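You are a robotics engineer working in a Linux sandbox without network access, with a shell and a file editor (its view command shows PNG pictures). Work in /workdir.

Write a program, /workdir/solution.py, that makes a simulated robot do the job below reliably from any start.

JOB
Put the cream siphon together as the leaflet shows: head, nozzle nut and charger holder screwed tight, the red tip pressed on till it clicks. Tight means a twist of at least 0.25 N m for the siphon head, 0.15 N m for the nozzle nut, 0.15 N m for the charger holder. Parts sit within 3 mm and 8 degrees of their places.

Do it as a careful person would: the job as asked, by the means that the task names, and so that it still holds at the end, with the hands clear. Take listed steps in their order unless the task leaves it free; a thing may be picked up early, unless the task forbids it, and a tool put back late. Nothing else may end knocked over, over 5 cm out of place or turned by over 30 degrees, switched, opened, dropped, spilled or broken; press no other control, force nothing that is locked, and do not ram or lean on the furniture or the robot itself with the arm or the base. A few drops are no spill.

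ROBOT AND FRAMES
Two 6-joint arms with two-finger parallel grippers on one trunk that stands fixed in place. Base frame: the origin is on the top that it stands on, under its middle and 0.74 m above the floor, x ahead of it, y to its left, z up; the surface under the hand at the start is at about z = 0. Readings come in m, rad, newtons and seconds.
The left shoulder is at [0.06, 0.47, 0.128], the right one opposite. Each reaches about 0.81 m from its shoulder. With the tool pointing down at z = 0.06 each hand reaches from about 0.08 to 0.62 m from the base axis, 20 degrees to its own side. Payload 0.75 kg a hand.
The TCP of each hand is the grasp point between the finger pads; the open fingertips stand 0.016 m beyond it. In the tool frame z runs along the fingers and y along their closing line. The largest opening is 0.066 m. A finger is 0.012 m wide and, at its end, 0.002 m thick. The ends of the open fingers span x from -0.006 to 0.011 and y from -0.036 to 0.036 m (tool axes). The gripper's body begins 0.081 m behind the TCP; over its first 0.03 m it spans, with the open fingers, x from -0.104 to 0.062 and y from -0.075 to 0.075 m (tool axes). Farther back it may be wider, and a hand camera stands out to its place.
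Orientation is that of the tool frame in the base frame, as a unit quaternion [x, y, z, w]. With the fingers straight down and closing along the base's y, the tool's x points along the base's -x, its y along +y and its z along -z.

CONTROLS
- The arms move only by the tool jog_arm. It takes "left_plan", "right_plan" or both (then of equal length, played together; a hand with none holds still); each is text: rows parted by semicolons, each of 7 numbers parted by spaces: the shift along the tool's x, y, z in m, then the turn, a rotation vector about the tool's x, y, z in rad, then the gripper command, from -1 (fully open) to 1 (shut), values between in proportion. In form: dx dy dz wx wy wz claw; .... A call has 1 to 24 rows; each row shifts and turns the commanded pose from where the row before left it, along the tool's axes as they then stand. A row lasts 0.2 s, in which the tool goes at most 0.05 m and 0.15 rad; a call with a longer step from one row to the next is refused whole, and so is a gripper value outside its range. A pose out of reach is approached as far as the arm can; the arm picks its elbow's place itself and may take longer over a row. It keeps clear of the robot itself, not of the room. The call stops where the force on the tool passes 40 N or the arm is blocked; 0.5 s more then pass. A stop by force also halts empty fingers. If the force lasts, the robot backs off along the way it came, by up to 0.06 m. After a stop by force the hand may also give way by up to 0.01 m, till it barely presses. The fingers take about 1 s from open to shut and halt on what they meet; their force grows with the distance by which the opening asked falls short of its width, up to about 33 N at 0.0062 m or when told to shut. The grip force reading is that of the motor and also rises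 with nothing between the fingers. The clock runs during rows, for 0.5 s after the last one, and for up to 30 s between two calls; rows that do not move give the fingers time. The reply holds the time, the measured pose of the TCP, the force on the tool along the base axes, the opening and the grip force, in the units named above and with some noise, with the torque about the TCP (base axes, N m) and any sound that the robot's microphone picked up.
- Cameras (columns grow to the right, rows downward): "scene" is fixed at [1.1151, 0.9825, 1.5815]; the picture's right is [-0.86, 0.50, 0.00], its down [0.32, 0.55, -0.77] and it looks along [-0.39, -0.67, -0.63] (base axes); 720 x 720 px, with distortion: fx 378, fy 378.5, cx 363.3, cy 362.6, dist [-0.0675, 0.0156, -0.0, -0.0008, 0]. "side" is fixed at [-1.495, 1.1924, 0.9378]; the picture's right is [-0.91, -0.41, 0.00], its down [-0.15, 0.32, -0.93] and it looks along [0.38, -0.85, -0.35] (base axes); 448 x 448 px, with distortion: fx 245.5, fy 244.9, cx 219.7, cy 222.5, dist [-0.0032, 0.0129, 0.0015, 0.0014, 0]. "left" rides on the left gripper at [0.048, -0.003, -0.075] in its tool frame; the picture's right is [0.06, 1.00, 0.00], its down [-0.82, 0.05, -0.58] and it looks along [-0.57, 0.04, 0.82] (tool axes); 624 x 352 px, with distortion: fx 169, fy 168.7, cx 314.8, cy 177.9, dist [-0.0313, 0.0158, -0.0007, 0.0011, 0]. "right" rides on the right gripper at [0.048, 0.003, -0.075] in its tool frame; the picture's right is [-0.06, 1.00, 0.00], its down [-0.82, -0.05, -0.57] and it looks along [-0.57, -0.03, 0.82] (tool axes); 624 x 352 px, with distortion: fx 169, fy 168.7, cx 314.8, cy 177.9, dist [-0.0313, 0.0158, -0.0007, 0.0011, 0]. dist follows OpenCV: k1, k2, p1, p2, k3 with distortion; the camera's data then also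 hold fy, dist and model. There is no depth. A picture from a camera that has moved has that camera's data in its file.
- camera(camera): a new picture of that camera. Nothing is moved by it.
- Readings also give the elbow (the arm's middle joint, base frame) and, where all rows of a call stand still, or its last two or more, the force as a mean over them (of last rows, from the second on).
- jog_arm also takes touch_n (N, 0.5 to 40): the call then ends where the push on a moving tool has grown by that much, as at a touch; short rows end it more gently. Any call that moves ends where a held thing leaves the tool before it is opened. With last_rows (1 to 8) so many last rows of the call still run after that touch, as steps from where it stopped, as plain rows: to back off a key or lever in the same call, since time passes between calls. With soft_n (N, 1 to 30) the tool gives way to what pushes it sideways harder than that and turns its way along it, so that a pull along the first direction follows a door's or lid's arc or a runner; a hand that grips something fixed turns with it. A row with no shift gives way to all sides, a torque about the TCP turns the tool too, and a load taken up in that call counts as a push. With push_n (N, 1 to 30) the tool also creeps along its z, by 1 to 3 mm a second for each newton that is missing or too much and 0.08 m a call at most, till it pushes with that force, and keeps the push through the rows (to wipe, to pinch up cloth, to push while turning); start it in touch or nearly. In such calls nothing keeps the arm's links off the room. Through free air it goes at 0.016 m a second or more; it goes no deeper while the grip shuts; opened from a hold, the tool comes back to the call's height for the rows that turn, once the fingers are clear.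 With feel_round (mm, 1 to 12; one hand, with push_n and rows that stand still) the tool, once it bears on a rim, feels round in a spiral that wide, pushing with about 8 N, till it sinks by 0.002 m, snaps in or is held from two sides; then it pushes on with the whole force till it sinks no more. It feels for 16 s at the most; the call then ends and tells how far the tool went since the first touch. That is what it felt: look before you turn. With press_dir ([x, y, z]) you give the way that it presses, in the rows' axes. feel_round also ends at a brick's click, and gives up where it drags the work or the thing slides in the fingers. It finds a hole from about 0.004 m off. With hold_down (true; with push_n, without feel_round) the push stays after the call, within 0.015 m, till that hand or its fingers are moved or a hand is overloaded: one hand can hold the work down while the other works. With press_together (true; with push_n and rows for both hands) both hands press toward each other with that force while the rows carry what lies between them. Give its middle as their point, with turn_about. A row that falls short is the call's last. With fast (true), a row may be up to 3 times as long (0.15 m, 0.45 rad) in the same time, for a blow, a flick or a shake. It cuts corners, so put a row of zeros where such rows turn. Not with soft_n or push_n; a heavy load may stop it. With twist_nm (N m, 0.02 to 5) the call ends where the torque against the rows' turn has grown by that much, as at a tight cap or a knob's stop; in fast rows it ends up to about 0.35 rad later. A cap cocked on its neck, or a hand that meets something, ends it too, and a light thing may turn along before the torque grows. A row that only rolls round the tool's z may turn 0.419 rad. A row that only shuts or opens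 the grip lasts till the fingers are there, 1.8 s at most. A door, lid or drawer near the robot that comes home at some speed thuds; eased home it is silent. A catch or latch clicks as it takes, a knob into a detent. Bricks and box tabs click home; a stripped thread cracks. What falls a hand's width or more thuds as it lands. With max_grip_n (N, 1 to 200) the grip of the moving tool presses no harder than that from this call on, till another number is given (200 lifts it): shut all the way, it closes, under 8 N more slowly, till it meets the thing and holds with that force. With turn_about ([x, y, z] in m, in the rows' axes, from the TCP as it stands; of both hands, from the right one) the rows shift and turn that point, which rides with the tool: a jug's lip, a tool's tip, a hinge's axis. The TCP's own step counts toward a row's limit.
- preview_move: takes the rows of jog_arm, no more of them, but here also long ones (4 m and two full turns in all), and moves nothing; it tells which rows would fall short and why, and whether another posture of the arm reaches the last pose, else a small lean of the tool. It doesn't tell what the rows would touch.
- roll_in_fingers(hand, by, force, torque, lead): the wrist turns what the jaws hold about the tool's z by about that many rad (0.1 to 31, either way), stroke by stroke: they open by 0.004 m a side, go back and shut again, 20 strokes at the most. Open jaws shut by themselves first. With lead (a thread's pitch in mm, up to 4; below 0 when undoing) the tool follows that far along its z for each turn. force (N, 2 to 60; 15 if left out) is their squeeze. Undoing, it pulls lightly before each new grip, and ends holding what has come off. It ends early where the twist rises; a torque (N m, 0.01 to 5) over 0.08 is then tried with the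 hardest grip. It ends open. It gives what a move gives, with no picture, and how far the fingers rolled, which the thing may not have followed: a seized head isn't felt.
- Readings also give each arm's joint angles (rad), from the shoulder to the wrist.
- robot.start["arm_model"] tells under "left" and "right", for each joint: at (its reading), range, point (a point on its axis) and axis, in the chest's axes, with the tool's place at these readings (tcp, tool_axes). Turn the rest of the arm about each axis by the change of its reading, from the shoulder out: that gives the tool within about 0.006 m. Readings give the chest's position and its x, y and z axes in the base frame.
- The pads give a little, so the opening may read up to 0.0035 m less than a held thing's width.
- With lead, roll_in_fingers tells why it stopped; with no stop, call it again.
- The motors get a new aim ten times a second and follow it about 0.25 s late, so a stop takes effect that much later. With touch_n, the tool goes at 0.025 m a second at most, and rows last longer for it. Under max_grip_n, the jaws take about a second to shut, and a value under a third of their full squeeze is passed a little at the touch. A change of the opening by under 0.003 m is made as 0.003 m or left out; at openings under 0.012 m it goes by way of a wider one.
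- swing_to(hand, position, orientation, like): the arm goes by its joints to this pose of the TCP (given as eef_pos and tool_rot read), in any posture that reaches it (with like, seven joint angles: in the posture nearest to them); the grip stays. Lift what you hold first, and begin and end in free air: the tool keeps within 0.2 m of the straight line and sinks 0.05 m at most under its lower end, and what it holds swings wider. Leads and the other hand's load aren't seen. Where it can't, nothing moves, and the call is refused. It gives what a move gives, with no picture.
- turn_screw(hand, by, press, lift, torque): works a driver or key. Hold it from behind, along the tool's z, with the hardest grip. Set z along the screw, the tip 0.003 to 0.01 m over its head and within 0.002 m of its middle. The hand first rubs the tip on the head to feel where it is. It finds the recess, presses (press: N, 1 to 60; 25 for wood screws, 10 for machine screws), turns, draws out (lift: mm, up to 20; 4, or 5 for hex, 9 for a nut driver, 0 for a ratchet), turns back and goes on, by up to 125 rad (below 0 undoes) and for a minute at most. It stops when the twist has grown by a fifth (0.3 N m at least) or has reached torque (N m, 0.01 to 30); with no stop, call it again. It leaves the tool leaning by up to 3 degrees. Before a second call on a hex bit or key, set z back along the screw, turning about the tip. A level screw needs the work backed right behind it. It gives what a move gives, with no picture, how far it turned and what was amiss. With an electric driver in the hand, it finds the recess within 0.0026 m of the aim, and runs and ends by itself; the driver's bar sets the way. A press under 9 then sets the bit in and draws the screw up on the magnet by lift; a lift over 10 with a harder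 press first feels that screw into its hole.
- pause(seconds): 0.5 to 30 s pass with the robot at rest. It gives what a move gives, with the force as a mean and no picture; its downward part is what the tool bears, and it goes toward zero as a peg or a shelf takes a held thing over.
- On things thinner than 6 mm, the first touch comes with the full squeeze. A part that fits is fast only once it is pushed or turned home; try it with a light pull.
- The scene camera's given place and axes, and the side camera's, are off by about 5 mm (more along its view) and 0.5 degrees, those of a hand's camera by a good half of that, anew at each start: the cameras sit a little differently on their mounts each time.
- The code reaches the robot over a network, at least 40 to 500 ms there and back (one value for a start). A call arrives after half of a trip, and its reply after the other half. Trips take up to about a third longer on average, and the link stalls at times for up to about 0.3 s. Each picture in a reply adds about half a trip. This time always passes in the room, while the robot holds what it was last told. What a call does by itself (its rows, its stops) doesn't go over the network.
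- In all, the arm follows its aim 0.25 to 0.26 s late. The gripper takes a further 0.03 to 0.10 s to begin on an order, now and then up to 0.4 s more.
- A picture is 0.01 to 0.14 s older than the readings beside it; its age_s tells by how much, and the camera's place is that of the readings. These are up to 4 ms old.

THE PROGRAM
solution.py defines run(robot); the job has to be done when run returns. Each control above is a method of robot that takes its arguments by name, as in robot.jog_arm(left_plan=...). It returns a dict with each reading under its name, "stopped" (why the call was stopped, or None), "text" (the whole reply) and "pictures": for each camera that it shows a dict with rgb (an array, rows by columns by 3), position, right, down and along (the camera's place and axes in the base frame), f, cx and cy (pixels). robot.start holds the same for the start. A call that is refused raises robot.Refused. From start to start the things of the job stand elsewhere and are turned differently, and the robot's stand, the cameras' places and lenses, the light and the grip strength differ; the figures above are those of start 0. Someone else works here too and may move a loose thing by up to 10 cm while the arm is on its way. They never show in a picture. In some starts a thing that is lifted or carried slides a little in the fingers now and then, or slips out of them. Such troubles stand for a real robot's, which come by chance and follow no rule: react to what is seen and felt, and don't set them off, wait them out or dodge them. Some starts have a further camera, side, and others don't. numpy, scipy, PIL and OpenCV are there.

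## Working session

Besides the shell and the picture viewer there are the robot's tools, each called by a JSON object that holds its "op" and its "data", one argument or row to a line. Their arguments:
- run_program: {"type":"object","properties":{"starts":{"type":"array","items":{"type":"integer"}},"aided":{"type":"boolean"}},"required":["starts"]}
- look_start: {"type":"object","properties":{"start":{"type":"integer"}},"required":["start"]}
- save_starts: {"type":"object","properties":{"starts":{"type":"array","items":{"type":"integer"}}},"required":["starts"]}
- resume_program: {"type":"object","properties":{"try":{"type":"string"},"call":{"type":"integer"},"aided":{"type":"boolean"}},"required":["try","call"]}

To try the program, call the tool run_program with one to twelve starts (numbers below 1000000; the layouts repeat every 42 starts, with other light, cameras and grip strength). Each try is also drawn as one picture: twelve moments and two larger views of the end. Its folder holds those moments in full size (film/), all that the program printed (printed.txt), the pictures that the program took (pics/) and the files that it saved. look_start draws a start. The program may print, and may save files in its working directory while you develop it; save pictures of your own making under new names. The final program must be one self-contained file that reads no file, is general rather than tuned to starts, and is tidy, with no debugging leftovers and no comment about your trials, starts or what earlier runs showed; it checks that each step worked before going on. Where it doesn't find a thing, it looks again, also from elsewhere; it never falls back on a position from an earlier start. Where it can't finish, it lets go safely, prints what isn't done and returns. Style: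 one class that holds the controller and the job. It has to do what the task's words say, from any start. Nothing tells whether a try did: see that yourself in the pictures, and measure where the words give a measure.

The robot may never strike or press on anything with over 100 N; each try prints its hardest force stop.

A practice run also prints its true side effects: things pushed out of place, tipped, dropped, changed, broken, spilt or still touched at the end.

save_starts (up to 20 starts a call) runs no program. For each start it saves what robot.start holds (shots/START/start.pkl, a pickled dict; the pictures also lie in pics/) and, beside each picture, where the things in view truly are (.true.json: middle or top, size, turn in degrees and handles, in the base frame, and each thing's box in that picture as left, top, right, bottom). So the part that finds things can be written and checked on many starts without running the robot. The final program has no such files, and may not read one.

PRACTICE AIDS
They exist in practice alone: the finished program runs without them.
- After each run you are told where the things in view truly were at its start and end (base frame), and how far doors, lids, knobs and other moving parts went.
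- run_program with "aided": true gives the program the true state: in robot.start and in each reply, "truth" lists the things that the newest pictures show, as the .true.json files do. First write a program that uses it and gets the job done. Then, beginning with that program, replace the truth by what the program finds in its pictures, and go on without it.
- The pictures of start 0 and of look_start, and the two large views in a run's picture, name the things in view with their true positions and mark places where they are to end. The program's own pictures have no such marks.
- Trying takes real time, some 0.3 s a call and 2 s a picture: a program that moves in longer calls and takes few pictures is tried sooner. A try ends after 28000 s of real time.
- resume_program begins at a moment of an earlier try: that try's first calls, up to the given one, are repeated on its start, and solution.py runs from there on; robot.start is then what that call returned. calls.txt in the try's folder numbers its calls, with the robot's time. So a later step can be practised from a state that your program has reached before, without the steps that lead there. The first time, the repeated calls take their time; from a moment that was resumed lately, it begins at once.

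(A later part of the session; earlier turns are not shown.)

```bash
cd /workdir; cat src/a_head.py src/b_parts.py
```

```text
"""Puts the cream siphon together with two arms, guided by the two hand cameras.

The arms first calibrate themselves from pictures of the room. Each part is then found by fitting its
outline to several pictures, taken up, lined up over its seat while the other hand's camera watches from
the side, set in, and screwed or pressed home while the other hand holds the bottle.
"""
from contextlib import suppress
from functools import cache
from itertools import combinations
from types import SimpleNamespace as Record

import cv2
import numpy as np
from scipy import ndimage
from scipy.sparse import coo_matrix, csgraph
from scipy.spatial import ConvexHull, cKDTree
from scipy.spatial.transform import Rotation

MM = 0.001
UP = np.array([0.0, 0.0, 1.0])

# ---------------------------------------------------------------- geometry


def unit(v):
    v = np.asarray(v, float)
    return v / np.maximum(np.linalg.norm(v, axis=-1, keepdims=True), 1e-12)


def length(v):
    return np.linalg.norm(v, axis=-1)


def turn(axis, angle):
    """Rotation about a coordinate axis, for one angle or an array of them."""
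    angle = np.asarray(angle, float)
    i, j = (axis + 1) % 3, (axis + 2) % 3
    R = np.zeros(angle.shape + (3, 3))
    R[..., axis, axis] = 1
    R[..., i, i] = R[..., j, j] = np.cos(angle)
    R[..., j, i] = np.sin(angle)
    R[..., i, j] = -np.sin(angle)
    return R


def rotation(v):
    return Rotation.from_rotvec(v).as_matrix()


def rotvec(R):
    return Rotation.from_matrix(R).as_rotvec()


def pose(R=np.eye(3), p=(0.0, 0.0, 0.0)):
    R, p = np.asarray(R, float), np.asarray(p, float)
    M = np.zeros(np.broadcast_shapes(R.shape[:-2], p.shape[:-1]) + (4, 4))
    M[..., :3, :3], M[..., :3, 3], M[..., 3, 3] = R, p, 1
    return M


def invert(M):
    R = np.swapaxes(M[..., :3, :3], -1, -2)
    return pose(R, -(R @ M[..., :3, 3:])[..., 0])


def apply(M, points):
    return np.asarray(points) @ np.swapaxes(M[..., :3, :3], -1, -2) + (M[..., None, :3, 3] if M.ndim > 2 else M[:3, 3])


def shifted(M, by):
    return pose(M[..., :3, :3], M[..., :3, 3] + by)


def about(point, spin):
    """The move that turns by a rotation vector about a point."""
    return pose(rotation(spin), point - rotation(spin) @ point)


def frame(z, x=(1.0, 0.013, 0.007)):
    """Axes with the given z, and with x as near to the given one as can be."""
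    z = unit(z)
    y = unit(np.cross(z, x))
    return np.stack([np.cross(y, z), y, np.broadcast_to(z, y.shape)], -1)


def pointing(heading, tilt=0.0, lean=0.0):
    """Tool axes: fingers down, then tilted toward the heading that the hand's camera faces."""
    return turn(2, heading) @ turn(1, -np.asarray(tilt)) @ turn(0, lean) @ np.diag([-1.0, 1.0, -1.0])


def between(A, B, shares):
    swing = rotvec(B[:3, :3] @ A[:3, :3].T)
    return pose(rotation(np.outer(shares, swing)) @ A[:3, :3], A[:3, 3] + np.outer(shares, B[:3, 3] - A[:3, 3]))


def skew(v):
    return np.cross(np.eye(3), v[..., None, :])


# ---------------------------------------------------------------- the arms

SIDE = {"left": 1.0, "right": -1.0}
OTHER = {"left": "right", "right": "left"}
SHOULDER = np.array([0.06, 0.47, 0.128])
UPPER_ARM = np.array([0.05955, 0.0, 0.3])
FOREARM, HAND = 0.3, 0.1997
LOWEST = np.array([-3.054, -1.815, 0.035, -3.054, -1.832, -3.054])
HIGHEST = np.array([3.054, 1.221, 3.106, 3.054, 2.199, 3.054])
PLAY = np.array([0.0015, 0.016, 0.006, 0.001, 0.001, 0.001])  # half of each joint's dead band from friction
STIFFNESS = np.array([200.0, 200.0, 200.0, 50.0, 50.0, 15.0])  # N m for each radian by which a joint is held back
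TRAVEL = np.array([1.5, 1.5, 1.2, 0.7, 0.8, 0.5])  # what a radian of each joint counts in a path's length
WIDEST, FINGERTIP = 0.066, 0.016
PAD = np.array([0.003, 0.0, 0.006])  # middle of the finger pads, tool frame

# Balls that cover the hand (x, y, z, radius in mm); those of a finger count y from its inner face.
FINGER_BALLS = MM * np.array([
    (0, 1.5, 13, 3), (6.5, 1.5, 13, 3), (0, 2.5, 6, 3.5), (7, 2.5, 6, 3.5), (1, 4.5, -3, 4.5), (8, 4.5, -3, 4.5),
    (1, 6.5, -13, 6), (11, 6.5, -13, 6), (2, 9, -26, 8), (13, 9, -26, 8), (4, 15, -44, 13), (18, 15, -44, 13),
    (5, 19, -62, 16), (18, 19, -62, 16)])
BODY_BALLS = MM * np.array(
    [(x, y, -100, 24) for x in (-15, 15) for y in (-58, -29, 0, 29, 58)]
    + [(47, 0, -86, 19), (-52, 0, -115, 28), (-84, 0, -114, 26), (-70, 0, -135, 26), (-7, 0, -148, 46), (0, 0, -200, 45)])
# A finger as two convex pieces, by cross sections: z, least x, greatest x, inner y, outer y in mm.
FINGER_PIECES = ([(16, -2.5, 9, 0, 2), (-37, -7, 21, 1.3, 21)],
                 [(-35, -7, 20, 1.3, 20), (-44, -8, 30, 1.5, 32), (-60, -9, 33, 2, 35), (-85, -12, 14, 2.5, 45)])
BODY_PIECES = ([(-75, -35, 35, -78, 78), (-130, -35, 35, -78, 78)], [(-95, -106, -30, -25, 25), (-150, -90, -30, -25, 25)],
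               [(-130, -45, 35, -40, 40), (-240, -45, 45, -45, 45)])


def chain(side, q):
    """Tool pose, joint axes and a point on each axis, for one set of joint angles or many."""
    q = np.moveaxis(np.asarray(q, float), -1, 0)
    upper = turn(2, -side * q[0]) @ turn(1, q[1])
    fore = upper @ turn(1, q[2] - np.pi / 2)
    bent = fore @ turn(0, -side * q[3]) @ turn(1, q[4])
    R = bent @ turn(0, -side * q[5]) @ turn(1, np.pi / 2)
    zero = np.zeros(upper.shape[:-1])
    shoulder = zero + SHOULDER * (1, side, 1)
    elbow = shoulder + upper @ UPPER_ARM
    wrist = elbow + FOREARM * fore[..., 0]
    axes = np.stack([zero - side * UP, upper[..., 1], upper[..., 1], -side * fore[..., 0], bent[..., 1], -side * bent[..., 0]], -2)
    return pose(R, wrist + HAND * R[..., 2]), axes, np.stack([shoulder, shoulder, elbow, wrist, wrist, wrist], -2)


def jacobian(side, q, point=(0.0, 0.0, 0.0)):
    tool, axes, pivots = chain(side, q)
    return np.vstack([np.cross(axes, apply(tool, point) - pivots).T, axes.T])


def postures(side, tool):
    """Both wrist postures for each tool pose; NaN where it is out of reach."""
    span = tool[..., :3, 3] - HAND * tool[..., :3, 2] - SHOULDER * (1, side, 1)
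    heading, out, far, upper = np.arctan2(span[..., 1], span[..., 0]), length(span[..., :2]), length(span), length(UPPER_ARM)
    with np.errstate(invalid="ignore"):
        lean = np.arctan2(out, span[..., 2]) - np.arccos((upper ** 2 + far ** 2 - FOREARM ** 2) / (2 * upper * far))
    pitch = -np.arctan2(span[..., 2] - upper * np.cos(lean), out - upper * np.sin(lean))
    lift = lean - np.arctan2(UPPER_ARM[0], UPPER_ARM[2])
    A = turn(1, -pitch) @ turn(2, -heading) @ tool[..., :3, :3] @ turn(1, -np.pi / 2)
    return np.stack([np.stack([-side * heading, lift, pitch - lift + np.pi / 2,
                               -side * np.arctan2(s * A[..., 1, 0], -s * A[..., 2, 0]), s * np.arccos(A[..., 0, 0].clip(-1, 1)),
                               -side * np.arctan2(s * A[..., 0, 1], s * A[..., 0, 2])], -1) for s in (1, -1)], -2)


def nearest(options, q):
    """Of two wrist postures the one nearer to q, with its rolls counted on from those of q."""
    options = q + (options - q + np.pi) % (2 * np.pi) - np.pi
    return options[np.argmin(np.abs(options - q).sum(-1))]


def weight_torque(side, q):
    """About the torque that each joint bears from the arm's weight."""
    tool, axes, pivots = chain(side, q)
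    shoulder, elbow, wrist = (pivots[..., i:i + 1, :] for i in (0, 2, 3))
    links = (((shoulder + elbow) / 2, 8.0, 1), ((elbow + wrist) / 2, 7.0, 2),
             (wrist + 0.09 * tool[..., None, :3, 2] - 0.02 * tool[..., None, :3, 0], 9.0, 5))
    return sum(weight * (np.cross(middle - pivots, -UP) * axes).sum(-1) * (np.arange(6) <= last) for middle, weight, last in links)


# An arm's errors: joint offsets, joint sag per N m, shift and tilt of its foot, shift and turn of its camera.
ERROR_SPREAD = np.array([0.035] * 6 + [1e-6, 0.002, 0.003, 0.005, 0.005, 0.005]
                        + [0.002, 0.002, 0.002, 0.003, 0.003, 1e-6] + [0.003] * 3 + [0.005] * 3)


def foot_pose(side, errors):
    R, foot = rotation(errors[15:18]), SHOULDER * (1, side, 0)
    return pose(R, foot - R @ foot + errors[12:15])


def true_angles(side, errors, q):
    return q + errors[:6] + errors[6:12] * weight_torque(side, q)


def true_tool(side, errors, q):
    return foot_pose(side, errors) @ chain(side, true_angles(side, errors, q))[0]


def true_mount(errors, mount):
    return pose(rotation(errors[21:24]), errors[18:21]) @ mount


def hand_balls(opening):
    fingers = FINGER_BALLS + (0, opening / 2, 0, 0)
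    return np.vstack([fingers, fingers * (1, -1, 1, 1), BODY_BALLS])


def hull(sections, side=1, offset=0.0):
    corners = [(x * MM, side * (y * MM + offset), z * MM) for z, x0, x1, y0, y1 in sections for x in (x0, x1) for y in (y0, y1)]
    return np.unique(ConvexHull(corners).equations.round(7), axis=0)


def hand_hulls(opening, body):
    fingers = [hull(piece, side, opening / 2) for piece in FINGER_PIECES for side in (1, -1)]
    return fingers + [hull(piece) for piece in BODY_PIECES if body]


def behind_hulls(hulls, eye, points, margin):
    """Which points are hidden from the eye by convex pieces; the pieces count wider by a margin per metre of distance."""
    hidden = np.zeros(len(points), bool)
    rays = points - eye
    for planes in hulls:
        start = planes[:, :3] @ eye + planes[:, 3]
        rate = rays @ planes[:, :3].T - margin * length(rays)[:, None]
        at = -start / np.where(np.abs(rate) < 1e-12, 1e-12, rate)
        hidden |= np.where(rate < 0, at, 0).max(1).clip(0) < np.where(rate >= 0, at, 1).min(1).clip(max=1)
    return hidden


# ---------------------------------------------------------------- the parts

SAMPLE = 0.6 * MM  # spacing of outline points
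DEPTH_CELL, RIM = 0.25 * MM, 120  # the map of a solid's cross section: its cells, and how many of them lie round it


def solid(profile, place=np.eye(4)):
    """A solid of revolution. The profile is a closed outline: radius, height (mm) and how plainly that corner shows."""
    table = np.array(profile, float)
    corners, creases = table[:, :2] * MM, table[:, 2]
    steps = np.roll(corners, -1, 0) - corners
    normals = unit(steps[:, ::-1] * (1, -1))
    rings, walls = [], []
    for corner, step, before, after, crease in zip(corners, steps, np.roll(normals, 1, 0), normals, creases):
        convex = before[0] * after[1] - before[1] * after[0] > 0
        if corner[0] > 0 and (convex or crease):
            angles = np.linspace(0, 2 * np.pi, int(2 * np.pi * corner[0] / SAMPLE), endpoint=False)
            rings.append(np.column_stack([np.tile([*corner, *before, *after, crease, convex], (len(angles), 1)), angles]))
        if after[0] > 0.05:
            count = max(1, round(length(step) / SAMPLE))
            walls.append(np.column_stack([corner + np.outer((np.arange(count) + 0.5) / count, step), np.tile(after, (count, 1))]))
    radius, low, high = corners[:, 0].max(), corners[:, 1].min(), corners[:, 1].max()
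    middle = int(radius / DEPTH_CELL) + RIM
    filled = np.zeros((int((high - low) / DEPTH_CELL) + 2 * RIM, 2 * middle + 1), np.uint8)
    for side in (1, -1):
        cv2.fillPoly(filled, [np.round(16 * ((corners * (side, 1) - (0, low)) / DEPTH_CELL + (middle, RIM))).astype(np.int32)], 1, shift=4)
    depth = (cv2.distanceTransform(filled, cv2.DIST_L2, 5) - cv2.distanceTransform(1 - filled, cv2.DIST_L2, 5))[:, middle:] * DEPTH_CELL
    return Record(place=place, rings=np.vstack(rings), walls=np.vstack(walls), depth=depth, radius=radius, low=low, high=high)


def depth_in(body, points):
    """How deep the points (in the solid's frame) lie in it; negative outside."""
    spots = np.stack([(points[..., 2] - body.low) / DEPTH_CELL + RIM, length(points[..., :2]) / DEPTH_CELL], -1)
    cells = (spots + 0.5).clip(0, np.array(body.depth.shape) - 1).astype(int)
    return body.depth[cells[..., 0], cells[..., 1]] - DEPTH_CELL * (length(spots - cells) - 1).clip(0) * 0.85


def rod(start, end, radius):
    start, end = np.array(start, float), np.array(end, float)
    size = length(end - start)
    return solid([(0, 0, 0), (radius, 0, 0), (radius, size, 0), (0, size, 0)], pose(frame(end - start, (0, 1, 0)), start * MM))


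def outline(body, eye, stride):
    """Contours and creases of a solid as seen from the eye: points, tangents, outward normals, weights, contour flags."""
    away, bearing = np.hypot(eye[0], eye[1]), np.arctan2(eye[1], eye[0])
    r, z, r0, z0, r1, z1, crease, convex, angle = body.rings[::stride].T
    across, above = away * np.cos(angle - bearing) - r, eye[2] - z
    front0, front1 = r0 * across + z0 * above > 0, r1 * across + z1 * above > 0
    contour = (front0 != front1) & (convex > 0)
    keep = contour | (front0 & front1 & (crease > 0))
    rings = np.column_stack([r, z, r0 + r1, z0 + z1, angle, np.where(contour, 1, crease), contour])[keep]
    walls = body.walls[stride // 2::stride]
    cosine = (walls[:, 0] - walls[:, 3] * (eye[2] - walls[:, 1]) / walls[:, 2]) / max(away, 1e-9)
    walls, cosine = walls[np.abs(cosine) < 1], cosine[np.abs(cosine) < 1]
    walls = [np.column_stack([walls, bearing + side * np.arccos(cosine), np.ones((len(walls), 2))]) for side in (1, -1)]
    r, z, out, rise, angle, weight, contour = np.vstack([rings, *walls]).T
    radial = np.column_stack([np.cos(angle), np.sin(angle), 0 * angle])
    normals = unit(radial * out[:, None] + UP * rise[:, None])
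    tangents = np.cross(UP, radial)
    tangents[len(rings):] = np.cross(normals, tangents)[len(rings):]
    return radial * r[:, None] + UP * z[:, None], tangents, normals, weight, contour > 0


def behind_solid(body, eye, points):
    """Which points the solid hides from the eye, all in the solid's frame."""
    rays = eye - points
    far = length(rays)
    rays = rays / far[:, None]
    flat = np.maximum((rays[:, :2] ** 2).sum(1), 1e-9)
    middle = -(points[:, :2] * rays[:, :2]).sum(1) / flat
    half = np.sqrt(np.maximum(middle ** 2 - ((points[:, :2] ** 2).sum(1) - body.radius ** 2) / flat, 0))
    ends = (np.array([[body.low], [body.high]]) - points[:, 2]) / np.where(np.abs(rays[:, 2]) < 1e-9, 1e-9, rays[:, 2])
    first = np.maximum(np.maximum(middle - half, ends.min(0)), 0)
    last = np.minimum(np.minimum(middle + half, ends.max(0)), far)
    hidden = last - first > 0.7 * MM
    along = first[hidden, None] + (last - first)[hidden, None] * np.linspace(0.1, 0.98, 26) ** 1.5
    inside = points[hidden, None] + rays[hidden, None] * along[..., None]
    hidden[hidden] = (depth_in(body, inside) > 0.55 * MM).any(1)
    return hidden


VALVE = np.array([16.0, 0.0, 0.0]) * MM  # the two bosses, in the head's frame
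INLET = np.array([-15.6, 0.0, 0.0]) * MM
# Each part's z runs from the end that goes on first to the end that stays on top.
SHAPES = {
    "bottle": [solid([(0, 0, 0), (30, 0, 1), (30, 9, 1), (29.9, 107, 0), (28.5, 115, 0), (24.2, 123, 0), (24, 140, 1),
                      (21.4, 140, 1), (21.4, 100, 0), (0, 100, 0)])],
    "gasket": [solid([(15.8, 0, 1), (20.3, 0, 1), (20.3, 8.3, 0), (23.3, 8.3, 1), (23.3, 11, 1), (15.8, 11, 1)])],
    "head": [solid([(0, 15, 0), (25, 15, 0), (25, 0, 1), (29.9, 0, 1), (29.9, 15, 0.3), (29.9, 22, 0), (26.9, 28.3, 1), (0, 28.3, 0)]),
             solid([(4.3, 26, 0), (7.1, 26, 0), (7.1, 28.3, 0.3), (7.1, 46, 1), (4.3, 46, 1)], pose(p=VALVE)),
             solid([(4.8, 26, 0), (9.2, 26, 0), (9.2, 28.3, 0.3), (9.2, 42.3, 1), (4.8, 42.3, 1)], pose(p=INLET)),
             rod((23, 0, 34), (36, 0, 35), 3), rod((35, 0, 35), (47, 0, 11), 3)],
    "piston": [solid([(0, 0, 0), (3.5, 0, 1), (3.5, 17.5, 0), (5.9, 17.5, 1), (5.9, 26, 0.5), (0, 26, 0)])],
    "nut": [solid([(7.5, 0, 1), (10.7, 0, 0.3), (11.5, 0.8, 0), (11.5, 17.5, 0.4), (10.8, 21.4, 0.7), (4.7, 21.4, 0.3), (4.7, 33, 0.7),
                   (3.3, 33, 1), (3.3, 18, 0), (7.5, 18, 0)])],
    "charger": [solid([(0, 0, 0), (4.2, 0, 1), (4.2, 11, 0.3), (6.9, 14.8, 0), (8.8, 20, 0), (8.8, 56, 0), (7.7, 60.3, 0),
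                       (4.5, 64, 0.3), (0, 64, 0)])],
    "holder": [solid([(10, 0, 0.6), (12.6, 0, 0.15), (13.3, 0.7, 0), (13.3, 65.5, 0), (10.5, 72, 0.1), (0, 72, 0), (0, 69, 0), (10, 69, 0)])],
    "tip": [solid([(4.7, 0, 1), (7.7, 0, 0.7), (7.7, 16, 0), (9.1, 25.7, 0), (7.9, 32.8, 0), (5.5, 37.6, 0.5), (4.5, 37.6, 1)])],
    "nest": [solid([(4.5, 0, 0), (16, 0, 0.5), (16, 14, 0.7), (4.5, 14, 1)])],
}
SHAPES["other nest"] = SHAPES["nest"]
SHAPES["sweep"] = [rod((0, 0, 128), (0, 0, 230), 55), rod((0, 0, 230), (0, 0, 400), 115)]  # what the screwing hand needs over the bottle
HEIGHT = {name: solids[0].high for name, solids in SHAPES.items()}
RADIUS = {name: solids[0].radius for name, solids in SHAPES.items()}


def taken(height, depth, width, force, tilt, level, aside=0.0):
    return Record(height=height * MM, depth=depth * MM, width=width * MM, force=force, tilt=tilt, level=level, aside=aside * MM)


# Where the pads meet each part's axis and how far that is from the fingertips, its width there (mm), the squeeze (N),
# how far the hand may tilt when the part stands (rad), and how much a tilt counts against the grasp.
GRIPS = {"bottle": taken(133, 7, 48, 200, 0.9, 0.3), "gasket": taken(9.6, 3.6, 8, 8, 0.6, 1.0, 19.3), "head": taken(13, 8, 59.8, 200, 0.7, 0.5),
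         "piston": taken(22, 3.5, 11.8, 15, 0.9, 0.0), "nut": taken(12, 8, 23, 20, 0.9, 0.0), "charger": taken(44, 7, 17.6, 20, 0.9, 0.0),
         "holder": taken(48, 9, 27, 20, 0.9, 0.0), "tip": taken(10, 5.5, 15.4, 12, 0.9, 0.0)}


def seated(base, axis, mouth, depth, entered, loose, home, push=3.0):
    return Record(base=base, axis=axis, mouth=mouth * MM, depth=depth * MM, entered=entered * MM, loose=loose * MM, home=home * MM, push=push)


# The parts in the leaflet's order: what each goes on and where; the height of the mouth there; how far the hand lowers it from the
# mouth, and how far at least; the height of its end when it lies loose and when it is home (mm); the push that sets it on (N).
SEATS = {"gasket": seated("bottle", 0 * UP, 140, 5, 0.8, 132, 132), "head": seated("bottle", 0 * UP, 142.7, 10, 5, 134, 128, 4.5),
         "piston": seated("head", VALVE, 46, 16, 4, 30, 30), "nut": seated("head", VALVE, 56, 16, 5, 40, 37),
         "charger": seated("head", INLET, 42.3, 11, 5, 32, 32), "holder": seated("head", INLET, 96, 57, 18, 39, 33),
         "tip": seated("nut", 0 * UP, 33.5, 6, 2, 29, 22, 6.0)}
# How the hand takes a part from above to drive it home: where the pads meet it and how far that is from the fingertips (m); for a thread
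# also how far the hand rises to turn back, the pitch (m), the squeeze while it runs free (N) and the twist that counts as tight (N m).
DRIVES = {"head": Record(height=0.015, depth=0.008, lift=0.04, pitch=0.002, squeeze=8, tight=0.25),
          "nut": Record(height=0.014, depth=0.007, lift=0.0, pitch=0.001, squeeze=12, tight=0.15),
          "holder": Record(height=0.06, depth=0.008, lift=0.0, pitch=0.0015, squeeze=12, tight=0.15),
          "tip": Record(height=0.031, depth=0.002)}


def centred(place, grip):
    """The place of a part in the tool's frame once the pads have squared it up between them."""
    middle, axis = apply(place, grip.height * UP), unit(place[:3, 2] * (1, 0, 1))
    middle[1] = np.sign(middle[1]) * grip.aside
    return pose(frame(axis, place[:3, 0]), middle - grip.height * axis)


def distance_to(name, place, points):
    """About how far the points are from a part."""
    return -np.max([depth_in(body, apply(invert(place @ body.place), points)) for body in SHAPES[name]], 0)


def part_balls(name):
    radius, height = RADIUS[name], HEIGHT[name]
    size = min(radius, height / 2)
    ring = [(0, 0)] if size > 0.9 * radius else [(np.cos(a), np.sin(a)) for a in np.arange(10) * np.pi / 5]
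    levels = np.linspace(size, height - size, int(np.ceil((height - 2 * size) / size)) + 1)
    balls = [((radius - size) * x, (radius - size) * y, z, 1.15 * size) for x, y in ring for z in levels]
    extras = [(*apply(body.place, (0, 0, z)), 1.4 * body.radius) for body in SHAPES[name][1:] for z in (body.low, body.high)]
    return np.array(balls + extras)


def middle_of(name, place):
    return apply(place, (0, 0, HEIGHT[name] / 2))


def within(name, place, points, margin):
    """Which points lie in the cylinder round a part, made larger by the margin."""
    local = apply(invert(place), points)
    return (length(local[..., :2]) < RADIUS[name] + margin) & (np.abs(local[..., 2] - HEIGHT[name] / 2) < HEIGHT[name] / 2 + margin)


def moved(parts, M):
    return {name: M @ place for name, place in parts.items()}


def end_over_end(name, place):
    return place @ pose(turn(0, np.pi), HEIGHT[name] * UP)


# ---------------------------------------------------------------- pictures


def picture_pose(picture):
    u, _, v = np.linalg.svd(np.column_stack([picture["right"], picture["down"], picture["along"]]))
    return pose(u @ v, picture["position"])


def lens_of(picture):
    return Record(focal=np.array([picture["f"], picture.get("fy", picture["f"])]), centre=np.array([picture["cx"], picture["cy"]]),
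                  warp=np.array(picture.get("dist", [0.0] * 5), float), size=np.array(picture["rgb"].shape[1::-1]))


def project(lens, camera, points):
    local = (points - camera[:3, 3]) @ camera[:3, :3]
    flat = local[..., :2] / np.maximum(local[..., 2:], 1e-4)
    r2 = np.minimum((flat ** 2).sum(-1, keepdims=True), 9)
    k1, k2, p1, p2 = lens.warp[:4]
    warped = flat * (1 + k1 * r2 + k2 * r2 ** 2 + 2 * (flat @ (p2, p1))[..., None]) + r2 * (p2, p1)
    return warped * lens.focal + lens.centre


def rays_of(lens, pixels):
    matrix = np.array([[lens.focal[0], 0, lens.centre[0]], [0, lens.focal[1], lens.centre[1]], [0, 0, 1]])
    flat = cv2.undistortPointsIter(np.asarray(pixels, float).reshape(-1, 1, 2), matrix, lens.warp, None, None, (3, 40, 1e-9))
    return unit(np.column_stack([flat[:, 0], np.ones(len(flat))]))


def sample(image, pixels):
    grid = np.float32(pixels).reshape(-1, pixels.shape[-2], 2)
    values = cv2.remap(image, grid, None, cv2.INTER_LINEAR, borderMode=cv2.BORDER_REPLICATE)
    return values.reshape(pixels.shape[:-1] + image.shape[2:])


def in_sight(view, points, margin=2.0):
    """Which points lie in the picture, and not behind a hand (margin in pixels)."""
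    pixels = project(view.lens, view.camera, points)
    seen = (pixels > 2).all(-1) & (pixels < view.lens.size - 3).all(-1)
    for to_tool, hulls in view.hands:
        seen[seen] = ~behind_hulls(hulls, apply(to_tool, view.camera[:3, 3]), apply(to_tool, points[seen]), margin / view.lens.focal[0])
    return seen


def features(view):
    """Features off the robot's hands: their rays in the camera's frame, and their descriptions.

    They are sought in a stereographic redrawing of the picture, in which shapes stay the same all over the wide view."""
    scale, half = 2.6 * view.lens.focal[0], np.array([285, 200])

    def rays_at(spots):
        flat = (spots - half) / scale
        square = (flat ** 2).sum(-1, keepdims=True)
        return np.concatenate([2 * flat, 1 - square], -1) / (1 + square)

    grid = np.dstack(np.meshgrid(np.arange(2 * half[0]), np.arange(2 * half[1])))
    drawn = sample(view.smooth.mean(2), project(view.lens, np.eye(4), rays_at(grid)))
    points, marks = cv2.SIFT_create(contrastThreshold=0.01, enable_precise_upscale=True).detectAndCompute(np.uint8(drawn), None)
    spots, sizes = np.array([point.pt for point in points]), np.array([point.size for point in points])
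    rays = rays_at(spots)
    pixels = project(view.lens, np.eye(4), rays)
    keep = in_sight(view, apply(view.camera, 2 * rays), margin=6) & (sizes < 14) & (np.minimum(pixels, view.lens.size - pixels).min(1) > 6)
    return Record(rays=rays[keep], marks=np.sqrt(marks / marks.sum(1, keepdims=True))[keep], sizes=sizes[keep],
                  spots=np.unique(spots[keep], axis=0, return_index=True, return_inverse=True)[1:])


def matches(first, second, cameras, gate):
    """Pairs of features that look alike and whose rays meet within the gate (rad), with how unlike they are."""
    rays0, rays1 = first.rays @ cameras[0][:3, :3].T, second.rays @ cameras[1][:3, :3].T
    base = unit(cameras[1][:3, 3] - cameras[0][:3, 3])
    fits = np.abs(np.float32(unit(np.cross(base, rays0))) @ np.float32(rays1.T)) < gate
    fits &= np.arccos(rays1 @ base) > np.arccos(rays0 @ base)[:, None] - gate
    alike = (first.marks @ second.marks.T) * fits
    best = alike.argmax(1)
    runner_up, winner = np.sqrt(2 - 2 * np.partition(alike, -2, 1)[:, -2:].clip(max=1)).T
    i = np.flatnonzero((alike.argmax(0)[best] == np.arange(len(best))) & (winner < 0.8 * runner_up) & (winner < 0.42))
    if gate > 0.05 and len(i) >= 10:
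        flat0, flat1 = (rays[:, :2] / rays[:, 2:] for rays in (first.rays[i], second.rays[best[i]]))
        agree = cv2.findEssentialMat(flat0, flat1, np.eye(3), cv2.RANSAC, 0.99, 0.006, 300)[1]
        i = i[:0] if agree is None else i[agree.ravel() > 0]
    i = i if len(i) >= (10 if gate > 0.05 else 5) else i[:0]
    return [(unlike, *pair) for unlike, *pair in zip(winner[i], *(f.spots[0][f.spots[1].ravel()][k] for f, k in ((first, i), (second, best[i]))))]


def tracks(found, cameras, gate):
    """Features followed through several pictures: for each sighting its picture, its track and its ray."""
    links = sorted((unlike, (a, i), (b, j)) for a, b in combinations(range(len(found)), 2)
                   for unlike, i, j in matches(found[a], found[b], (cameras[a], cameras[b]), gate))
    track_of = {}
    for _, *ends in links:
        one, two = (track_of.setdefault(end, {end[0]: end[1]}) for end in ends)
        if not one.keys() & two.keys():
            both = {**one, **two}
            eyes = cameras[list(both), :3, 3]
            rays = np.array([cameras[a, :3, :3] @ found[a].rays[i] for a, i in both.items()])
            if len(both) == 2 or gate > 0.05 or length(unit(meeting_point(eyes, rays) - eyes) - rays).max() < gate:
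                track_of.update(dict.fromkeys(both.items(), both))
    chosen = {id(track): track for track in track_of.values() if len(track) >= 3}.values()
    sightings = np.array([(a, number, *found[a].rays[i]) for number, track in enumerate(chosen) for a, i in track.items()])
    return sightings[:, 0].astype(int), sightings[:, 1].astype(int), sightings[:, 2:]


def meeting_point(eyes, rays):
    across = np.eye(3) - rays[:, :, None] * rays[:, None]
    return np.linalg.solve(across.sum(0) + 1e-7 * np.eye(3), (across @ eyes[..., None]).sum(0)[:, 0] + 1e-6 * rays[0])


def summed(index, values, count):
    total = np.zeros((count,) + values.shape[1:])
    np.add.at(total, index, values)
    return total


def adjust_bundle(cameras_of, errors, spread, picture, track, rays, focal, widths):
    """The errors with which all sightings agree; also the tracked points, their scatter (m) and the misses (pixels)."""
    cameras = cameras_of(errors)
    n, m = len(cameras), track.max() + 1
    seen = (cameras[picture, :3, :3] @ rays[..., None])[..., 0]
    eyes, across = cameras[picture, :3, 3], np.eye(3) - seen[:, :, None] * seen[:, None]
    points = np.linalg.solve(summed(track, across, m) + 1e-6 * np.eye(3), summed(track, across @ eyes[..., None], m))[..., 0]
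    ahead = summed(track, ((points[track] - eyes) * seen).sum(1), m) / np.bincount(track)
    unlikely = ((ahead < 0.05) | (ahead > 6))[track]
    points[track[unlikely]] = (eyes + 2 * seen)[unlikely]
    for width in widths:
        cameras = cameras_of(errors)
        moved = np.array([cameras_of(errors + 1e-6 * e) for e in np.eye(len(errors))])
        spin = moved[..., :3, :3] @ np.swapaxes(cameras[:, :3, :3], 1, 2)
        by_error = np.concatenate([moved[..., :3, 3] - cameras[:, :3, 3], spin[..., [2, 0, 1], [1, 2, 0]]], -1).reshape(len(errors), -1).T / 1e-6
        seen = (cameras[picture, :3, :3] @ rays[..., None])[..., 0]
        span = points[track] - cameras[picture, :3, 3]
        far, toward = length(span), unit(span)
        miss = (toward - seen) * focal
        trust = (1 / (1 + (length(miss) / width) ** 2) / 0.3 ** 2)[:, None, None]
        by_point = (np.eye(3) - toward[:, :, None] * toward[:, None]) * (focal / far)[:, None, None]
        by_camera = np.concatenate([-by_point, skew(seen) * focal], 2)
        point_t, camera_t = trust * np.swapaxes(by_point, 1, 2), trust * np.swapaxes(by_camera, 1, 2)
        ranges = summed(track, far, m) / np.bincount(track)
        scatter = np.linalg.inv(summed(track, point_t @ by_point, m) + np.eye(3) / (0.3 * ranges[:, None, None]) ** 2)
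        point_pull = summed(track, point_t @ miss[..., None], m)
        shared = np.zeros((m, n, 6, 3))
        shared[track, picture] = camera_t @ by_point
        shared = shared.reshape(m, 6 * n, 3)
        reduced = -np.tensordot(shared @ scatter, shared, ((0, 2), (0, 2)))
        for i, block in enumerate(summed(picture, camera_t @ by_camera, n)):
            reduced[6 * i:6 * i + 6, 6 * i:6 * i + 6] += block
        pull = summed(picture, camera_t @ miss[..., None], n).ravel() - (shared @ (scatter @ point_pull)).sum(0).ravel()
        change = -np.linalg.solve(by_error.T @ reduced @ by_error + np.diag(spread ** -2), by_error.T @ pull + errors / spread ** 2)
        moves = -(scatter @ (point_pull + ((by_error @ change) @ shared)[..., None]))[..., 0]
        errors = errors + change
        points = points + moves * np.minimum(1, 0.4 * ranges / (length(moves) + 1e-9))[:, None]
    return errors, points, np.sqrt(np.trace(scatter, axis1=1, axis2=2)), length(miss)
```

```bash
cd /workdir; cat src/c_fit.py src/c_seek.py
```

```text
# ---------------------------------------------------------------- fitting outlines to pictures


def visible_outline(view, parts, screens, spacing=2.0):
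    """The outline points of the parts (name: place) that the picture can show; the screens only hide."""
    eye, pieces = view.camera[:3, 3], []
    for name, place in parts.items():
        stride = max(1, round(spacing * length(middle_of(name, place) - eye) / view.lens.focal[0] / SAMPLE))
        for body in SHAPES[name]:
            M = place @ body.place
            points, tangents, normals, weights, contour = outline(body, apply(invert(M), eye), stride)
            pieces.append((apply(M, points), tangents @ M[:3, :3].T, normals @ M[:3, :3].T, weights, contour, np.full(len(points), name)))
    columns = [np.concatenate(column) for column in zip(*pieces)]
    points = columns[0]
    seen = in_sight(view, points)
    for name, place in {**screens, **parts}.items():
        for body in SHAPES[name]:
            back = invert(place @ body.place)
            seen[seen] = ~behind_solid(body, apply(back, eye), apply(back, points[seen]))
    return [column[seen] for column in columns]


def edges_near(view, parts, screens, reach):
    """For each outline point the picture's edges across it, within reach pixels: their offsets and strengths."""
    points, tangents, normals, weights, contour, names = visible_outline(view, parts, screens)
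    if len(points) < 4:
        return None
    pixels = project(view.lens, view.camera, points)
    slopes = np.stack([project(view.lens, view.camera, points + 1e-5 * e) - pixels for e in np.eye(3)], -1) / 1e-5
    along = unit((slopes @ tangents[..., None])[..., 0])
    across = along[:, ::-1] * (-1, 1)
    across *= np.where((across * (slopes @ normals[..., None])[..., 0]).sum(1) < 0, -1, 1)[:, None]
    steps = np.arange(-2 * reach - 3, 2 * reach + 4) / 2
    line = pixels[:, None] + across[:, None] * steps[:, None]
    colours = sum(sample(view.smooth, line + k * along[:, None]) for k in (-1.0, 0.0, 1.0)) / 3
    change = ndimage.convolve1d(length(colours[:, 2:] - colours[:, :-2]), [0.25, 0.5, 0.25], 1)
    before, here, after = change[:, 1:-3], change[:, 2:-2], change[:, 3:-1]
    peak = (here >= before) & (here > after)
    offsets = steps[3:-3] + peak * 0.25 * (after - before) / np.maximum(2 * here - before - after, 1e-6)
    strengths = peak * here ** 2 / (here ** 2 + 5.0 ** 2)
    best = np.argsort(-strengths, 1)[:, :reach + 1]
    return Record(points=points, pixels=pixels, across=across, weights=weights, names=names, contour=contour, slopes=(across[:, None] @ slopes)[:, 0],
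                  offsets=np.take_along_axis(offsets, best, 1), strengths=np.take_along_axis(strengths, best, 1))


def agreement(offsets, strengths, shift, width):
    return strengths * np.exp(-0.5 * ((offsets - shift[..., None]) / width) ** 2)


def group(parts, shift, tilt=0.0, spin=0.0, pivot=None):
    """Parts that move as one, with the spread of their place: shift (m), tilt and spin about the vertical (rad)."""
    name, place = next(iter(parts.items()))
    spread = np.r_[np.broadcast_to(shift, 3), tilt, tilt, spin] + 1e-6
    return Record(parts=dict(parts), spread=spread, pivot=middle_of(name, place) if pivot is None else np.array(pivot), score=0.0)


def fit(groups, views, screens=(), slack=0.0004, reaches=(6, 3, 2)):
    """Moves the groups till their outlines lie on the pictures' edges. Each camera may be off by its slack."""
    slack = np.broadcast_to(slack, len(views))
    spread = np.concatenate([g.spread for g in groups] + [np.repeat(slack + 1e-6, 3)])
    total = np.zeros(len(spread))
    screens = dict(screens)
    for reach in reaches:
        everything = {**screens, **{name: place for g in groups for name, place in g.parts.items()}}
        found, blocks, owners = [], [], []
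        for i, g in enumerate(groups):
            g.score, g.views = 0.0, views
            for j, view in enumerate(views):
                edges = edges_near(view, g.parts, everything, reach)
                if edges:
                    block = np.zeros((len(edges.points), len(spread)))
                    block[:, 6 * i:6 * i + 6] = np.hstack([edges.slopes, np.cross(edges.points - g.pivot, edges.slopes)])
                    block[:, 6 * len(groups) + 3 * j:][:, :3] = -edges.slopes
                    found.append(edges)
                    blocks.append(block)
                    owners.append(np.full(len(block), i))
        if not found:
            return groups
        J, owner = np.vstack(blocks), np.concatenate(owners)
        offsets, strengths, weights = (np.concatenate([getattr(e, key) for e in found]) for key in ("offsets", "strengths", "weights"))
        change = np.zeros(len(spread))
        for width in np.geomspace(0.5 * reach, max(0.5, 0.2 * reach), 10):
            shares = agreement(offsets, strengths, J @ change, width)
            shares *= (0.4 * weights / width ** 2 / (shares.sum(1) + 0.15))[:, None]
            information = J.T @ (J * shares.sum(1)[:, None]) + np.diag(spread ** -2)
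            change = np.linalg.solve(information, J.T @ (shares * offsets).sum(1) - total / spread ** 2)
        total += change
        met = agreement(offsets, strengths, J @ change, 0.7).max(1)
        views = [nudged(view, shift) for view, shift in zip(views, change[6 * len(groups):].reshape(-1, 3))]
        for i, g in enumerate(groups):
            shift, R = change[6 * i:6 * i + 3], rotation(change[6 * i + 3:6 * i + 6])
            g.parts, g.pivot, g.views = moved(g.parts, pose(R, g.pivot + shift - R @ g.pivot)), g.pivot + shift, views
            g.score = (met * weights)[owner == i].sum() / (weights[owner == i].sum() + 5)
    return groups


def nudged(view, shift):
    """The view with its hand taken to be that much elsewhere."""
    (to_tool, hulls), other = view.hands
    return Record(**{**vars(view), "camera": shifted(view.camera, shift), "hands": [(to_tool @ pose(p=-shift), hulls), other]})


def best_of(fits, lead=0.025):
    """The best of several fits of the same groups; the first, unless another is better by the lead."""
    return max(fits, key=lambda groups: sum(g.score for g in groups) + lead * (groups is fits[0]))


def edge_maps(view):
    """For eight directions, how plainly an edge runs across that direction at each pixel."""
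    if "edges" not in view.maps:
        gx, gy = (cv2.Sobel(view.smooth, cv2.CV_32F, *order, scale=0.125) for order in ((1, 0), (0, 1)))
        xx, xy, yy = (gx * gx).sum(2), (gx * gy).sum(2), (gy * gy).sum(2)
        doubled = np.arange(8)[:, None, None] * np.pi / 4
        maps = ((xx - yy) * np.cos(doubled) + 2 * xy * np.sin(doubled)) / (xx + yy + 4.0 ** 2)
        view.maps["edges"] = np.float16([cv2.GaussianBlur(np.float32(np.maximum(m, 0) ** 2 + 0.5 * np.minimum(m, 0)), (0, 0), 0.7) for m in maps])
    return view.maps["edges"]


def sweep(view, points, tangents, weights, reach):
    """How well an outline meets the picture's edges when shifted by up to reach pixels each way."""
    total = np.zeros((2 * reach + 1, 2 * reach + 1), np.float32)
    pixels = project(view.lens, view.camera, points)
    along = project(view.lens, view.camera, points + 1e-4 * tangents) - pixels
    directions = np.round(np.arctan2(along[:, 0], -along[:, 1]) * 8 / np.pi).astype(int) % 8
    maps = np.pad(edge_maps(view), ((0, 0), (reach, reach), (reach, reach)))
    for (x, y), direction, weight in zip(np.round(pixels).astype(int), directions, weights):
        total += np.float32(weight) * maps[direction, y:y + 2 * reach + 1, x:x + 2 * reach + 1]
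    return total / (weights.sum() + 10)


def search(parts, views, screens, span, rise=0.004):
    """The shift, within the span and the rise, that best lays the parts' outlines on the pictures' edges; and its score."""
    shifts = np.stack(np.meshgrid(*(np.arange(-round(r / MM), round(r / MM) + 1) * MM for r in (span, span, rise))), -1).reshape(-1, 3)
    scores = -0.03 * ((shifts / (span, span, rise + 1e-6)) ** 2).sum(1)
    for view in views:
        points, tangents, _, weights, _, _ = visible_outline(view, parts, screens, 2.5)
        if len(points):
            moves = project(view.lens, view.camera, points.mean(0) + shifts) - project(view.lens, view.camera, points.mean(0))
            reach = int(min(np.abs(moves).max(), 80)) + 2
            spread = cv2.dilate(sweep(view, points, tangents, weights, reach), np.ones((2 + (len(views) > 1),) * 2))
            scores += ndimage.map_coordinates(spread, (moves + reach).T[::-1], order=1) / len(views)
    return shifts[scores.argmax()], scores.max()


def sought(parts, views, screens, span, rise=0.004):
    return moved(parts, pose(p=search(parts, views, screens, span, rise)[0]))


# ---------------------------------------------------------------- seeking parts on the table

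SPOT = 0.003  # the map of the table in which parts are sought
SPOTS = np.stack(np.meshgrid(np.arange(-0.09, 0.66, SPOT), np.arange(-0.6, 0.6, SPOT), [0.0], indexing="ij"), -1)[:, :, 0]
TINTS = ("blue", "yellow", "red", "pink", "black", "steel", "busy", "green", "board")
# The patches that each part makes: tint, size, and the heights over the table at which to look (mm).
LOOKS = {"tip": [("red", 7, (8, 19))], "gasket": [("blue", 16, (8, 19))], "holder": [("black", 12, (13, 24))],
         "bottle": [("busy", 18, (142,)), ("black", 18, (13,))], "head": [("steel", 18, (32, 44))],
         "piston": [("yellow", 4, (8, 13, 24, 32))], "charger": [("pink", 6, (8, 19, 44))], "nut": [("steel", 8, (13, 24))]}


def ramp(values, none, full):
    return np.clip((values - none) / (full - none), 0, 1)


def table_colours(view):
    """The logarithms of the colours that the picture shows on the middle of the table."""
    points = SPOTS[60:180:6, 80:320:6].reshape(-1, 3)
    return np.log(sample(view.smooth, project(view.lens, view.camera, points)) + 5)[in_sight(view, points)]


def tint_maps(view, wood):
    """How much each pixel has of each tint, judged against the colour of the wood; last, whether it is free of the hands."""
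    if "tints" not in view.maps:
        colours = np.log(view.smooth + 5) - np.float32(wood)
        red, yellow = colours[..., 0] - colours[..., 1], colours[..., 1] - colours[..., 2]
        light = colours.mean(2) - float(np.median(np.r_[(table_colours(view) - wood).mean(1), 0]))
        gx, gy = (cv2.Sobel(light, cv2.CV_32F, *order, scale=0.125) for order in ((1, 0), (0, 1)))
        xx, xy, yy = (cv2.GaussianBlur(m, (0, 0), 2.0) for m in (gx * gx, gx * gy, gy * gy))
        busy = ramp(np.sqrt(np.abs(xx + yy - np.hypot(xx - yy, 2 * xy)) / 2), 0.012, 0.05)
        grid = np.dstack(np.meshgrid(*(np.arange(2.5, size, 6) for size in view.lens.size)))
        free = in_sight(view, apply(view.camera, 0.6 * rays_of(view.lens, grid)), 4).reshape(grid.shape[:2])
        view.maps["tints"] = np.uint8(255 * np.dstack([
            ramp(red + yellow, -0.5, -0.75) * ramp(light, 0.3, 0.1), ramp(yellow, 0.16, 0.3) * ramp(np.abs(red), 0.3, 0.2), ramp(red, 0.3, 0.45),
            ramp(red - yellow, 0.15, 0.23) * ramp(red, 0.33, 0.25), ramp(light, -0.2, -0.5) * ramp(np.abs(red + 0.1), 0.3, 0.2),
            (ramp(red + yellow, -0.18, -0.36) + busy) / 2, busy, ramp(red - yellow, -0.2, -0.35) * ramp(red, -0.15, -0.3),
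            ramp(yellow, -0.2, 0.2) * ramp(red, -0.2, 0), cv2.resize(np.float32(free), tuple(view.lens.size)) > 0.99]))
    return view.maps["tints"]


def votes(views, woods, points):
    """For a sheet of points, the mean of each tint over the pictures that show them."""
    total = 0
    for view in views:
        pixels = np.round(project(view.lens, view.camera, points)).clip(0, view.lens.size - 1).astype(int)
        tints = np.float32(tint_maps(view, woods[view.hand])[pixels[..., 1], pixels[..., 0]]) / 255
        inside = ((pixels > 0) & (pixels < view.lens.size - 1)).all(-1)
        total = total + tints * np.float32(tints[..., -1] * inside * 0.3 / length(points - view.camera[:3, 3]).clip(0.25))[..., None]
    return dict(zip(TINTS + ("weight",), np.moveaxis(np.dstack([total[..., :-1] / (total[..., -1:] + 0.6), total[..., -1]]), -1, 0)))


def patches(shares, size):
    """How plainly a patch of this size (m) stands out from all round it."""
    smooth = ndimage.gaussian_filter(shares, 0.7 * size / SPOT)
    return smooth - ndimage.grey_opening(smooth, 2 * int(2.2 * size / SPOT + 2) + 1)


def board_pose(shares):
    """The place of the rectangle whose inside differs most from its outside, just by its edge."""
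    best = (-np.inf,)
    middle = (np.array(shares.shape[::-1]) - 1) / 2
    for angle in np.radians(np.arange(0, 180, 1.0)):
        size = max(shares.shape)
        R = turn(2, -angle)[:2, :2]
        warp = np.column_stack([R, middle - R @ (size / 2, size / 2)])
        turned = cv2.warpAffine(shares, warp, (size, size), flags=cv2.WARP_INVERSE_MAP | cv2.INTER_LINEAR, borderMode=cv2.BORDER_REPLICATE)
        sizes = [2 * np.round(BOARD_SIZE[::-1] / SPOT / 2 - 0.5).astype(int) + 1 + grow for grow in (-8, 0, 8)]
        sums = np.diff([cv2.boxFilter(turned, -1, tuple(box), normalize=False) for box in sizes], axis=0)
        inner, outer = sums / np.diff(np.prod(sizes, 1))[:, None, None]
        _, contrast, _, spot = cv2.minMaxLoc(inner - outer)
        best = max(best, (contrast, angle, *(warp @ (*spot, 1))[::-1]))
    return pose(turn(2, best[1]), SPOTS[0, 0] + SPOT * np.array([*best[2:], 0]))


def peaks(name, layers, allowed):
    """The spots that look most like the part, best first, with how much they do."""
    likeness = np.mean([np.max([patches(layers(z)[tint], size * MM) for z in heights], 0) for tint, size, heights in LOOKS[name]], 0) * allowed
    for _ in range(8):
        top = np.unravel_index(likeness.argmax(), likeness.shape)
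        strength = likeness[top]
        if strength < 0.08:
            return
        around = length(SPOTS - SPOTS[top])
        labels = ndimage.label((likeness > 0.6 * strength) & (around < max(0.03, min(HEIGHT[name], 0.06))))[0]
        patch = labels == labels[top]
        yield np.average(SPOTS[patch], 0, likeness[patch]), strength
        likeness[ndimage.binary_dilation(patch, iterations=3)] = 0


def attitudes(name):
    """The ways in which the part can rest on something level: its axes, and the height of its middle."""
    headings, half = np.arange(16) * np.pi / 8, HEIGHT[name] / 2
    ways = [(turn(2, heading), half) for heading in (headings if name == "head" else [0])]
    if name in ("gasket", "piston", "holder"):
        ways.append((turn(0, np.pi), half))
    if name in ("piston", "nut", "charger", "holder", "tip"):
        ways += [(turn(2, heading) @ turn(1, np.pi / 2), RADIUS[name]) for heading in headings]
    return ways


def lowest(name, place):
    rings = SHAPES[name][0].rings
    return place[2, 3] + (rings[:, 1] * place[2, 2] - rings[:, 0] * length(place[2, :2])).min()


def bore_shows(place, views):
    """How plainly the pictures show a dark bore in the holder's first end; negative where they show that end shut."""
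    evidence = 0.0
    disc = apply(place, [(0, 0, 0)] + [(0.005 * np.cos(a), 0.005 * np.sin(a), 0) for a in range(6)])
    wall = apply(place, np.outer(np.linspace(0.015, 0.06, 7), UP))
    for view in views:
        toward = view.camera[:3, 3] - disc[0]
        facing = -unit(toward) @ place[:3, 2]
        side = wall + RADIUS["holder"] * unit(toward - place[:3, 2] * (toward @ place[:3, 2]))
        if facing > 0.3 and in_sight(view, np.vstack([disc, side])).all():
            end, flank = (np.median(sample(view.smooth, project(view.lens, view.camera, points))) + 3 for points in (disc, side))
            evidence += (ramp(end / flank, 0.85, 0.5) * 2 - 1) * ramp(facing / length(toward), 1.0, 5.0)
    return evidence
```

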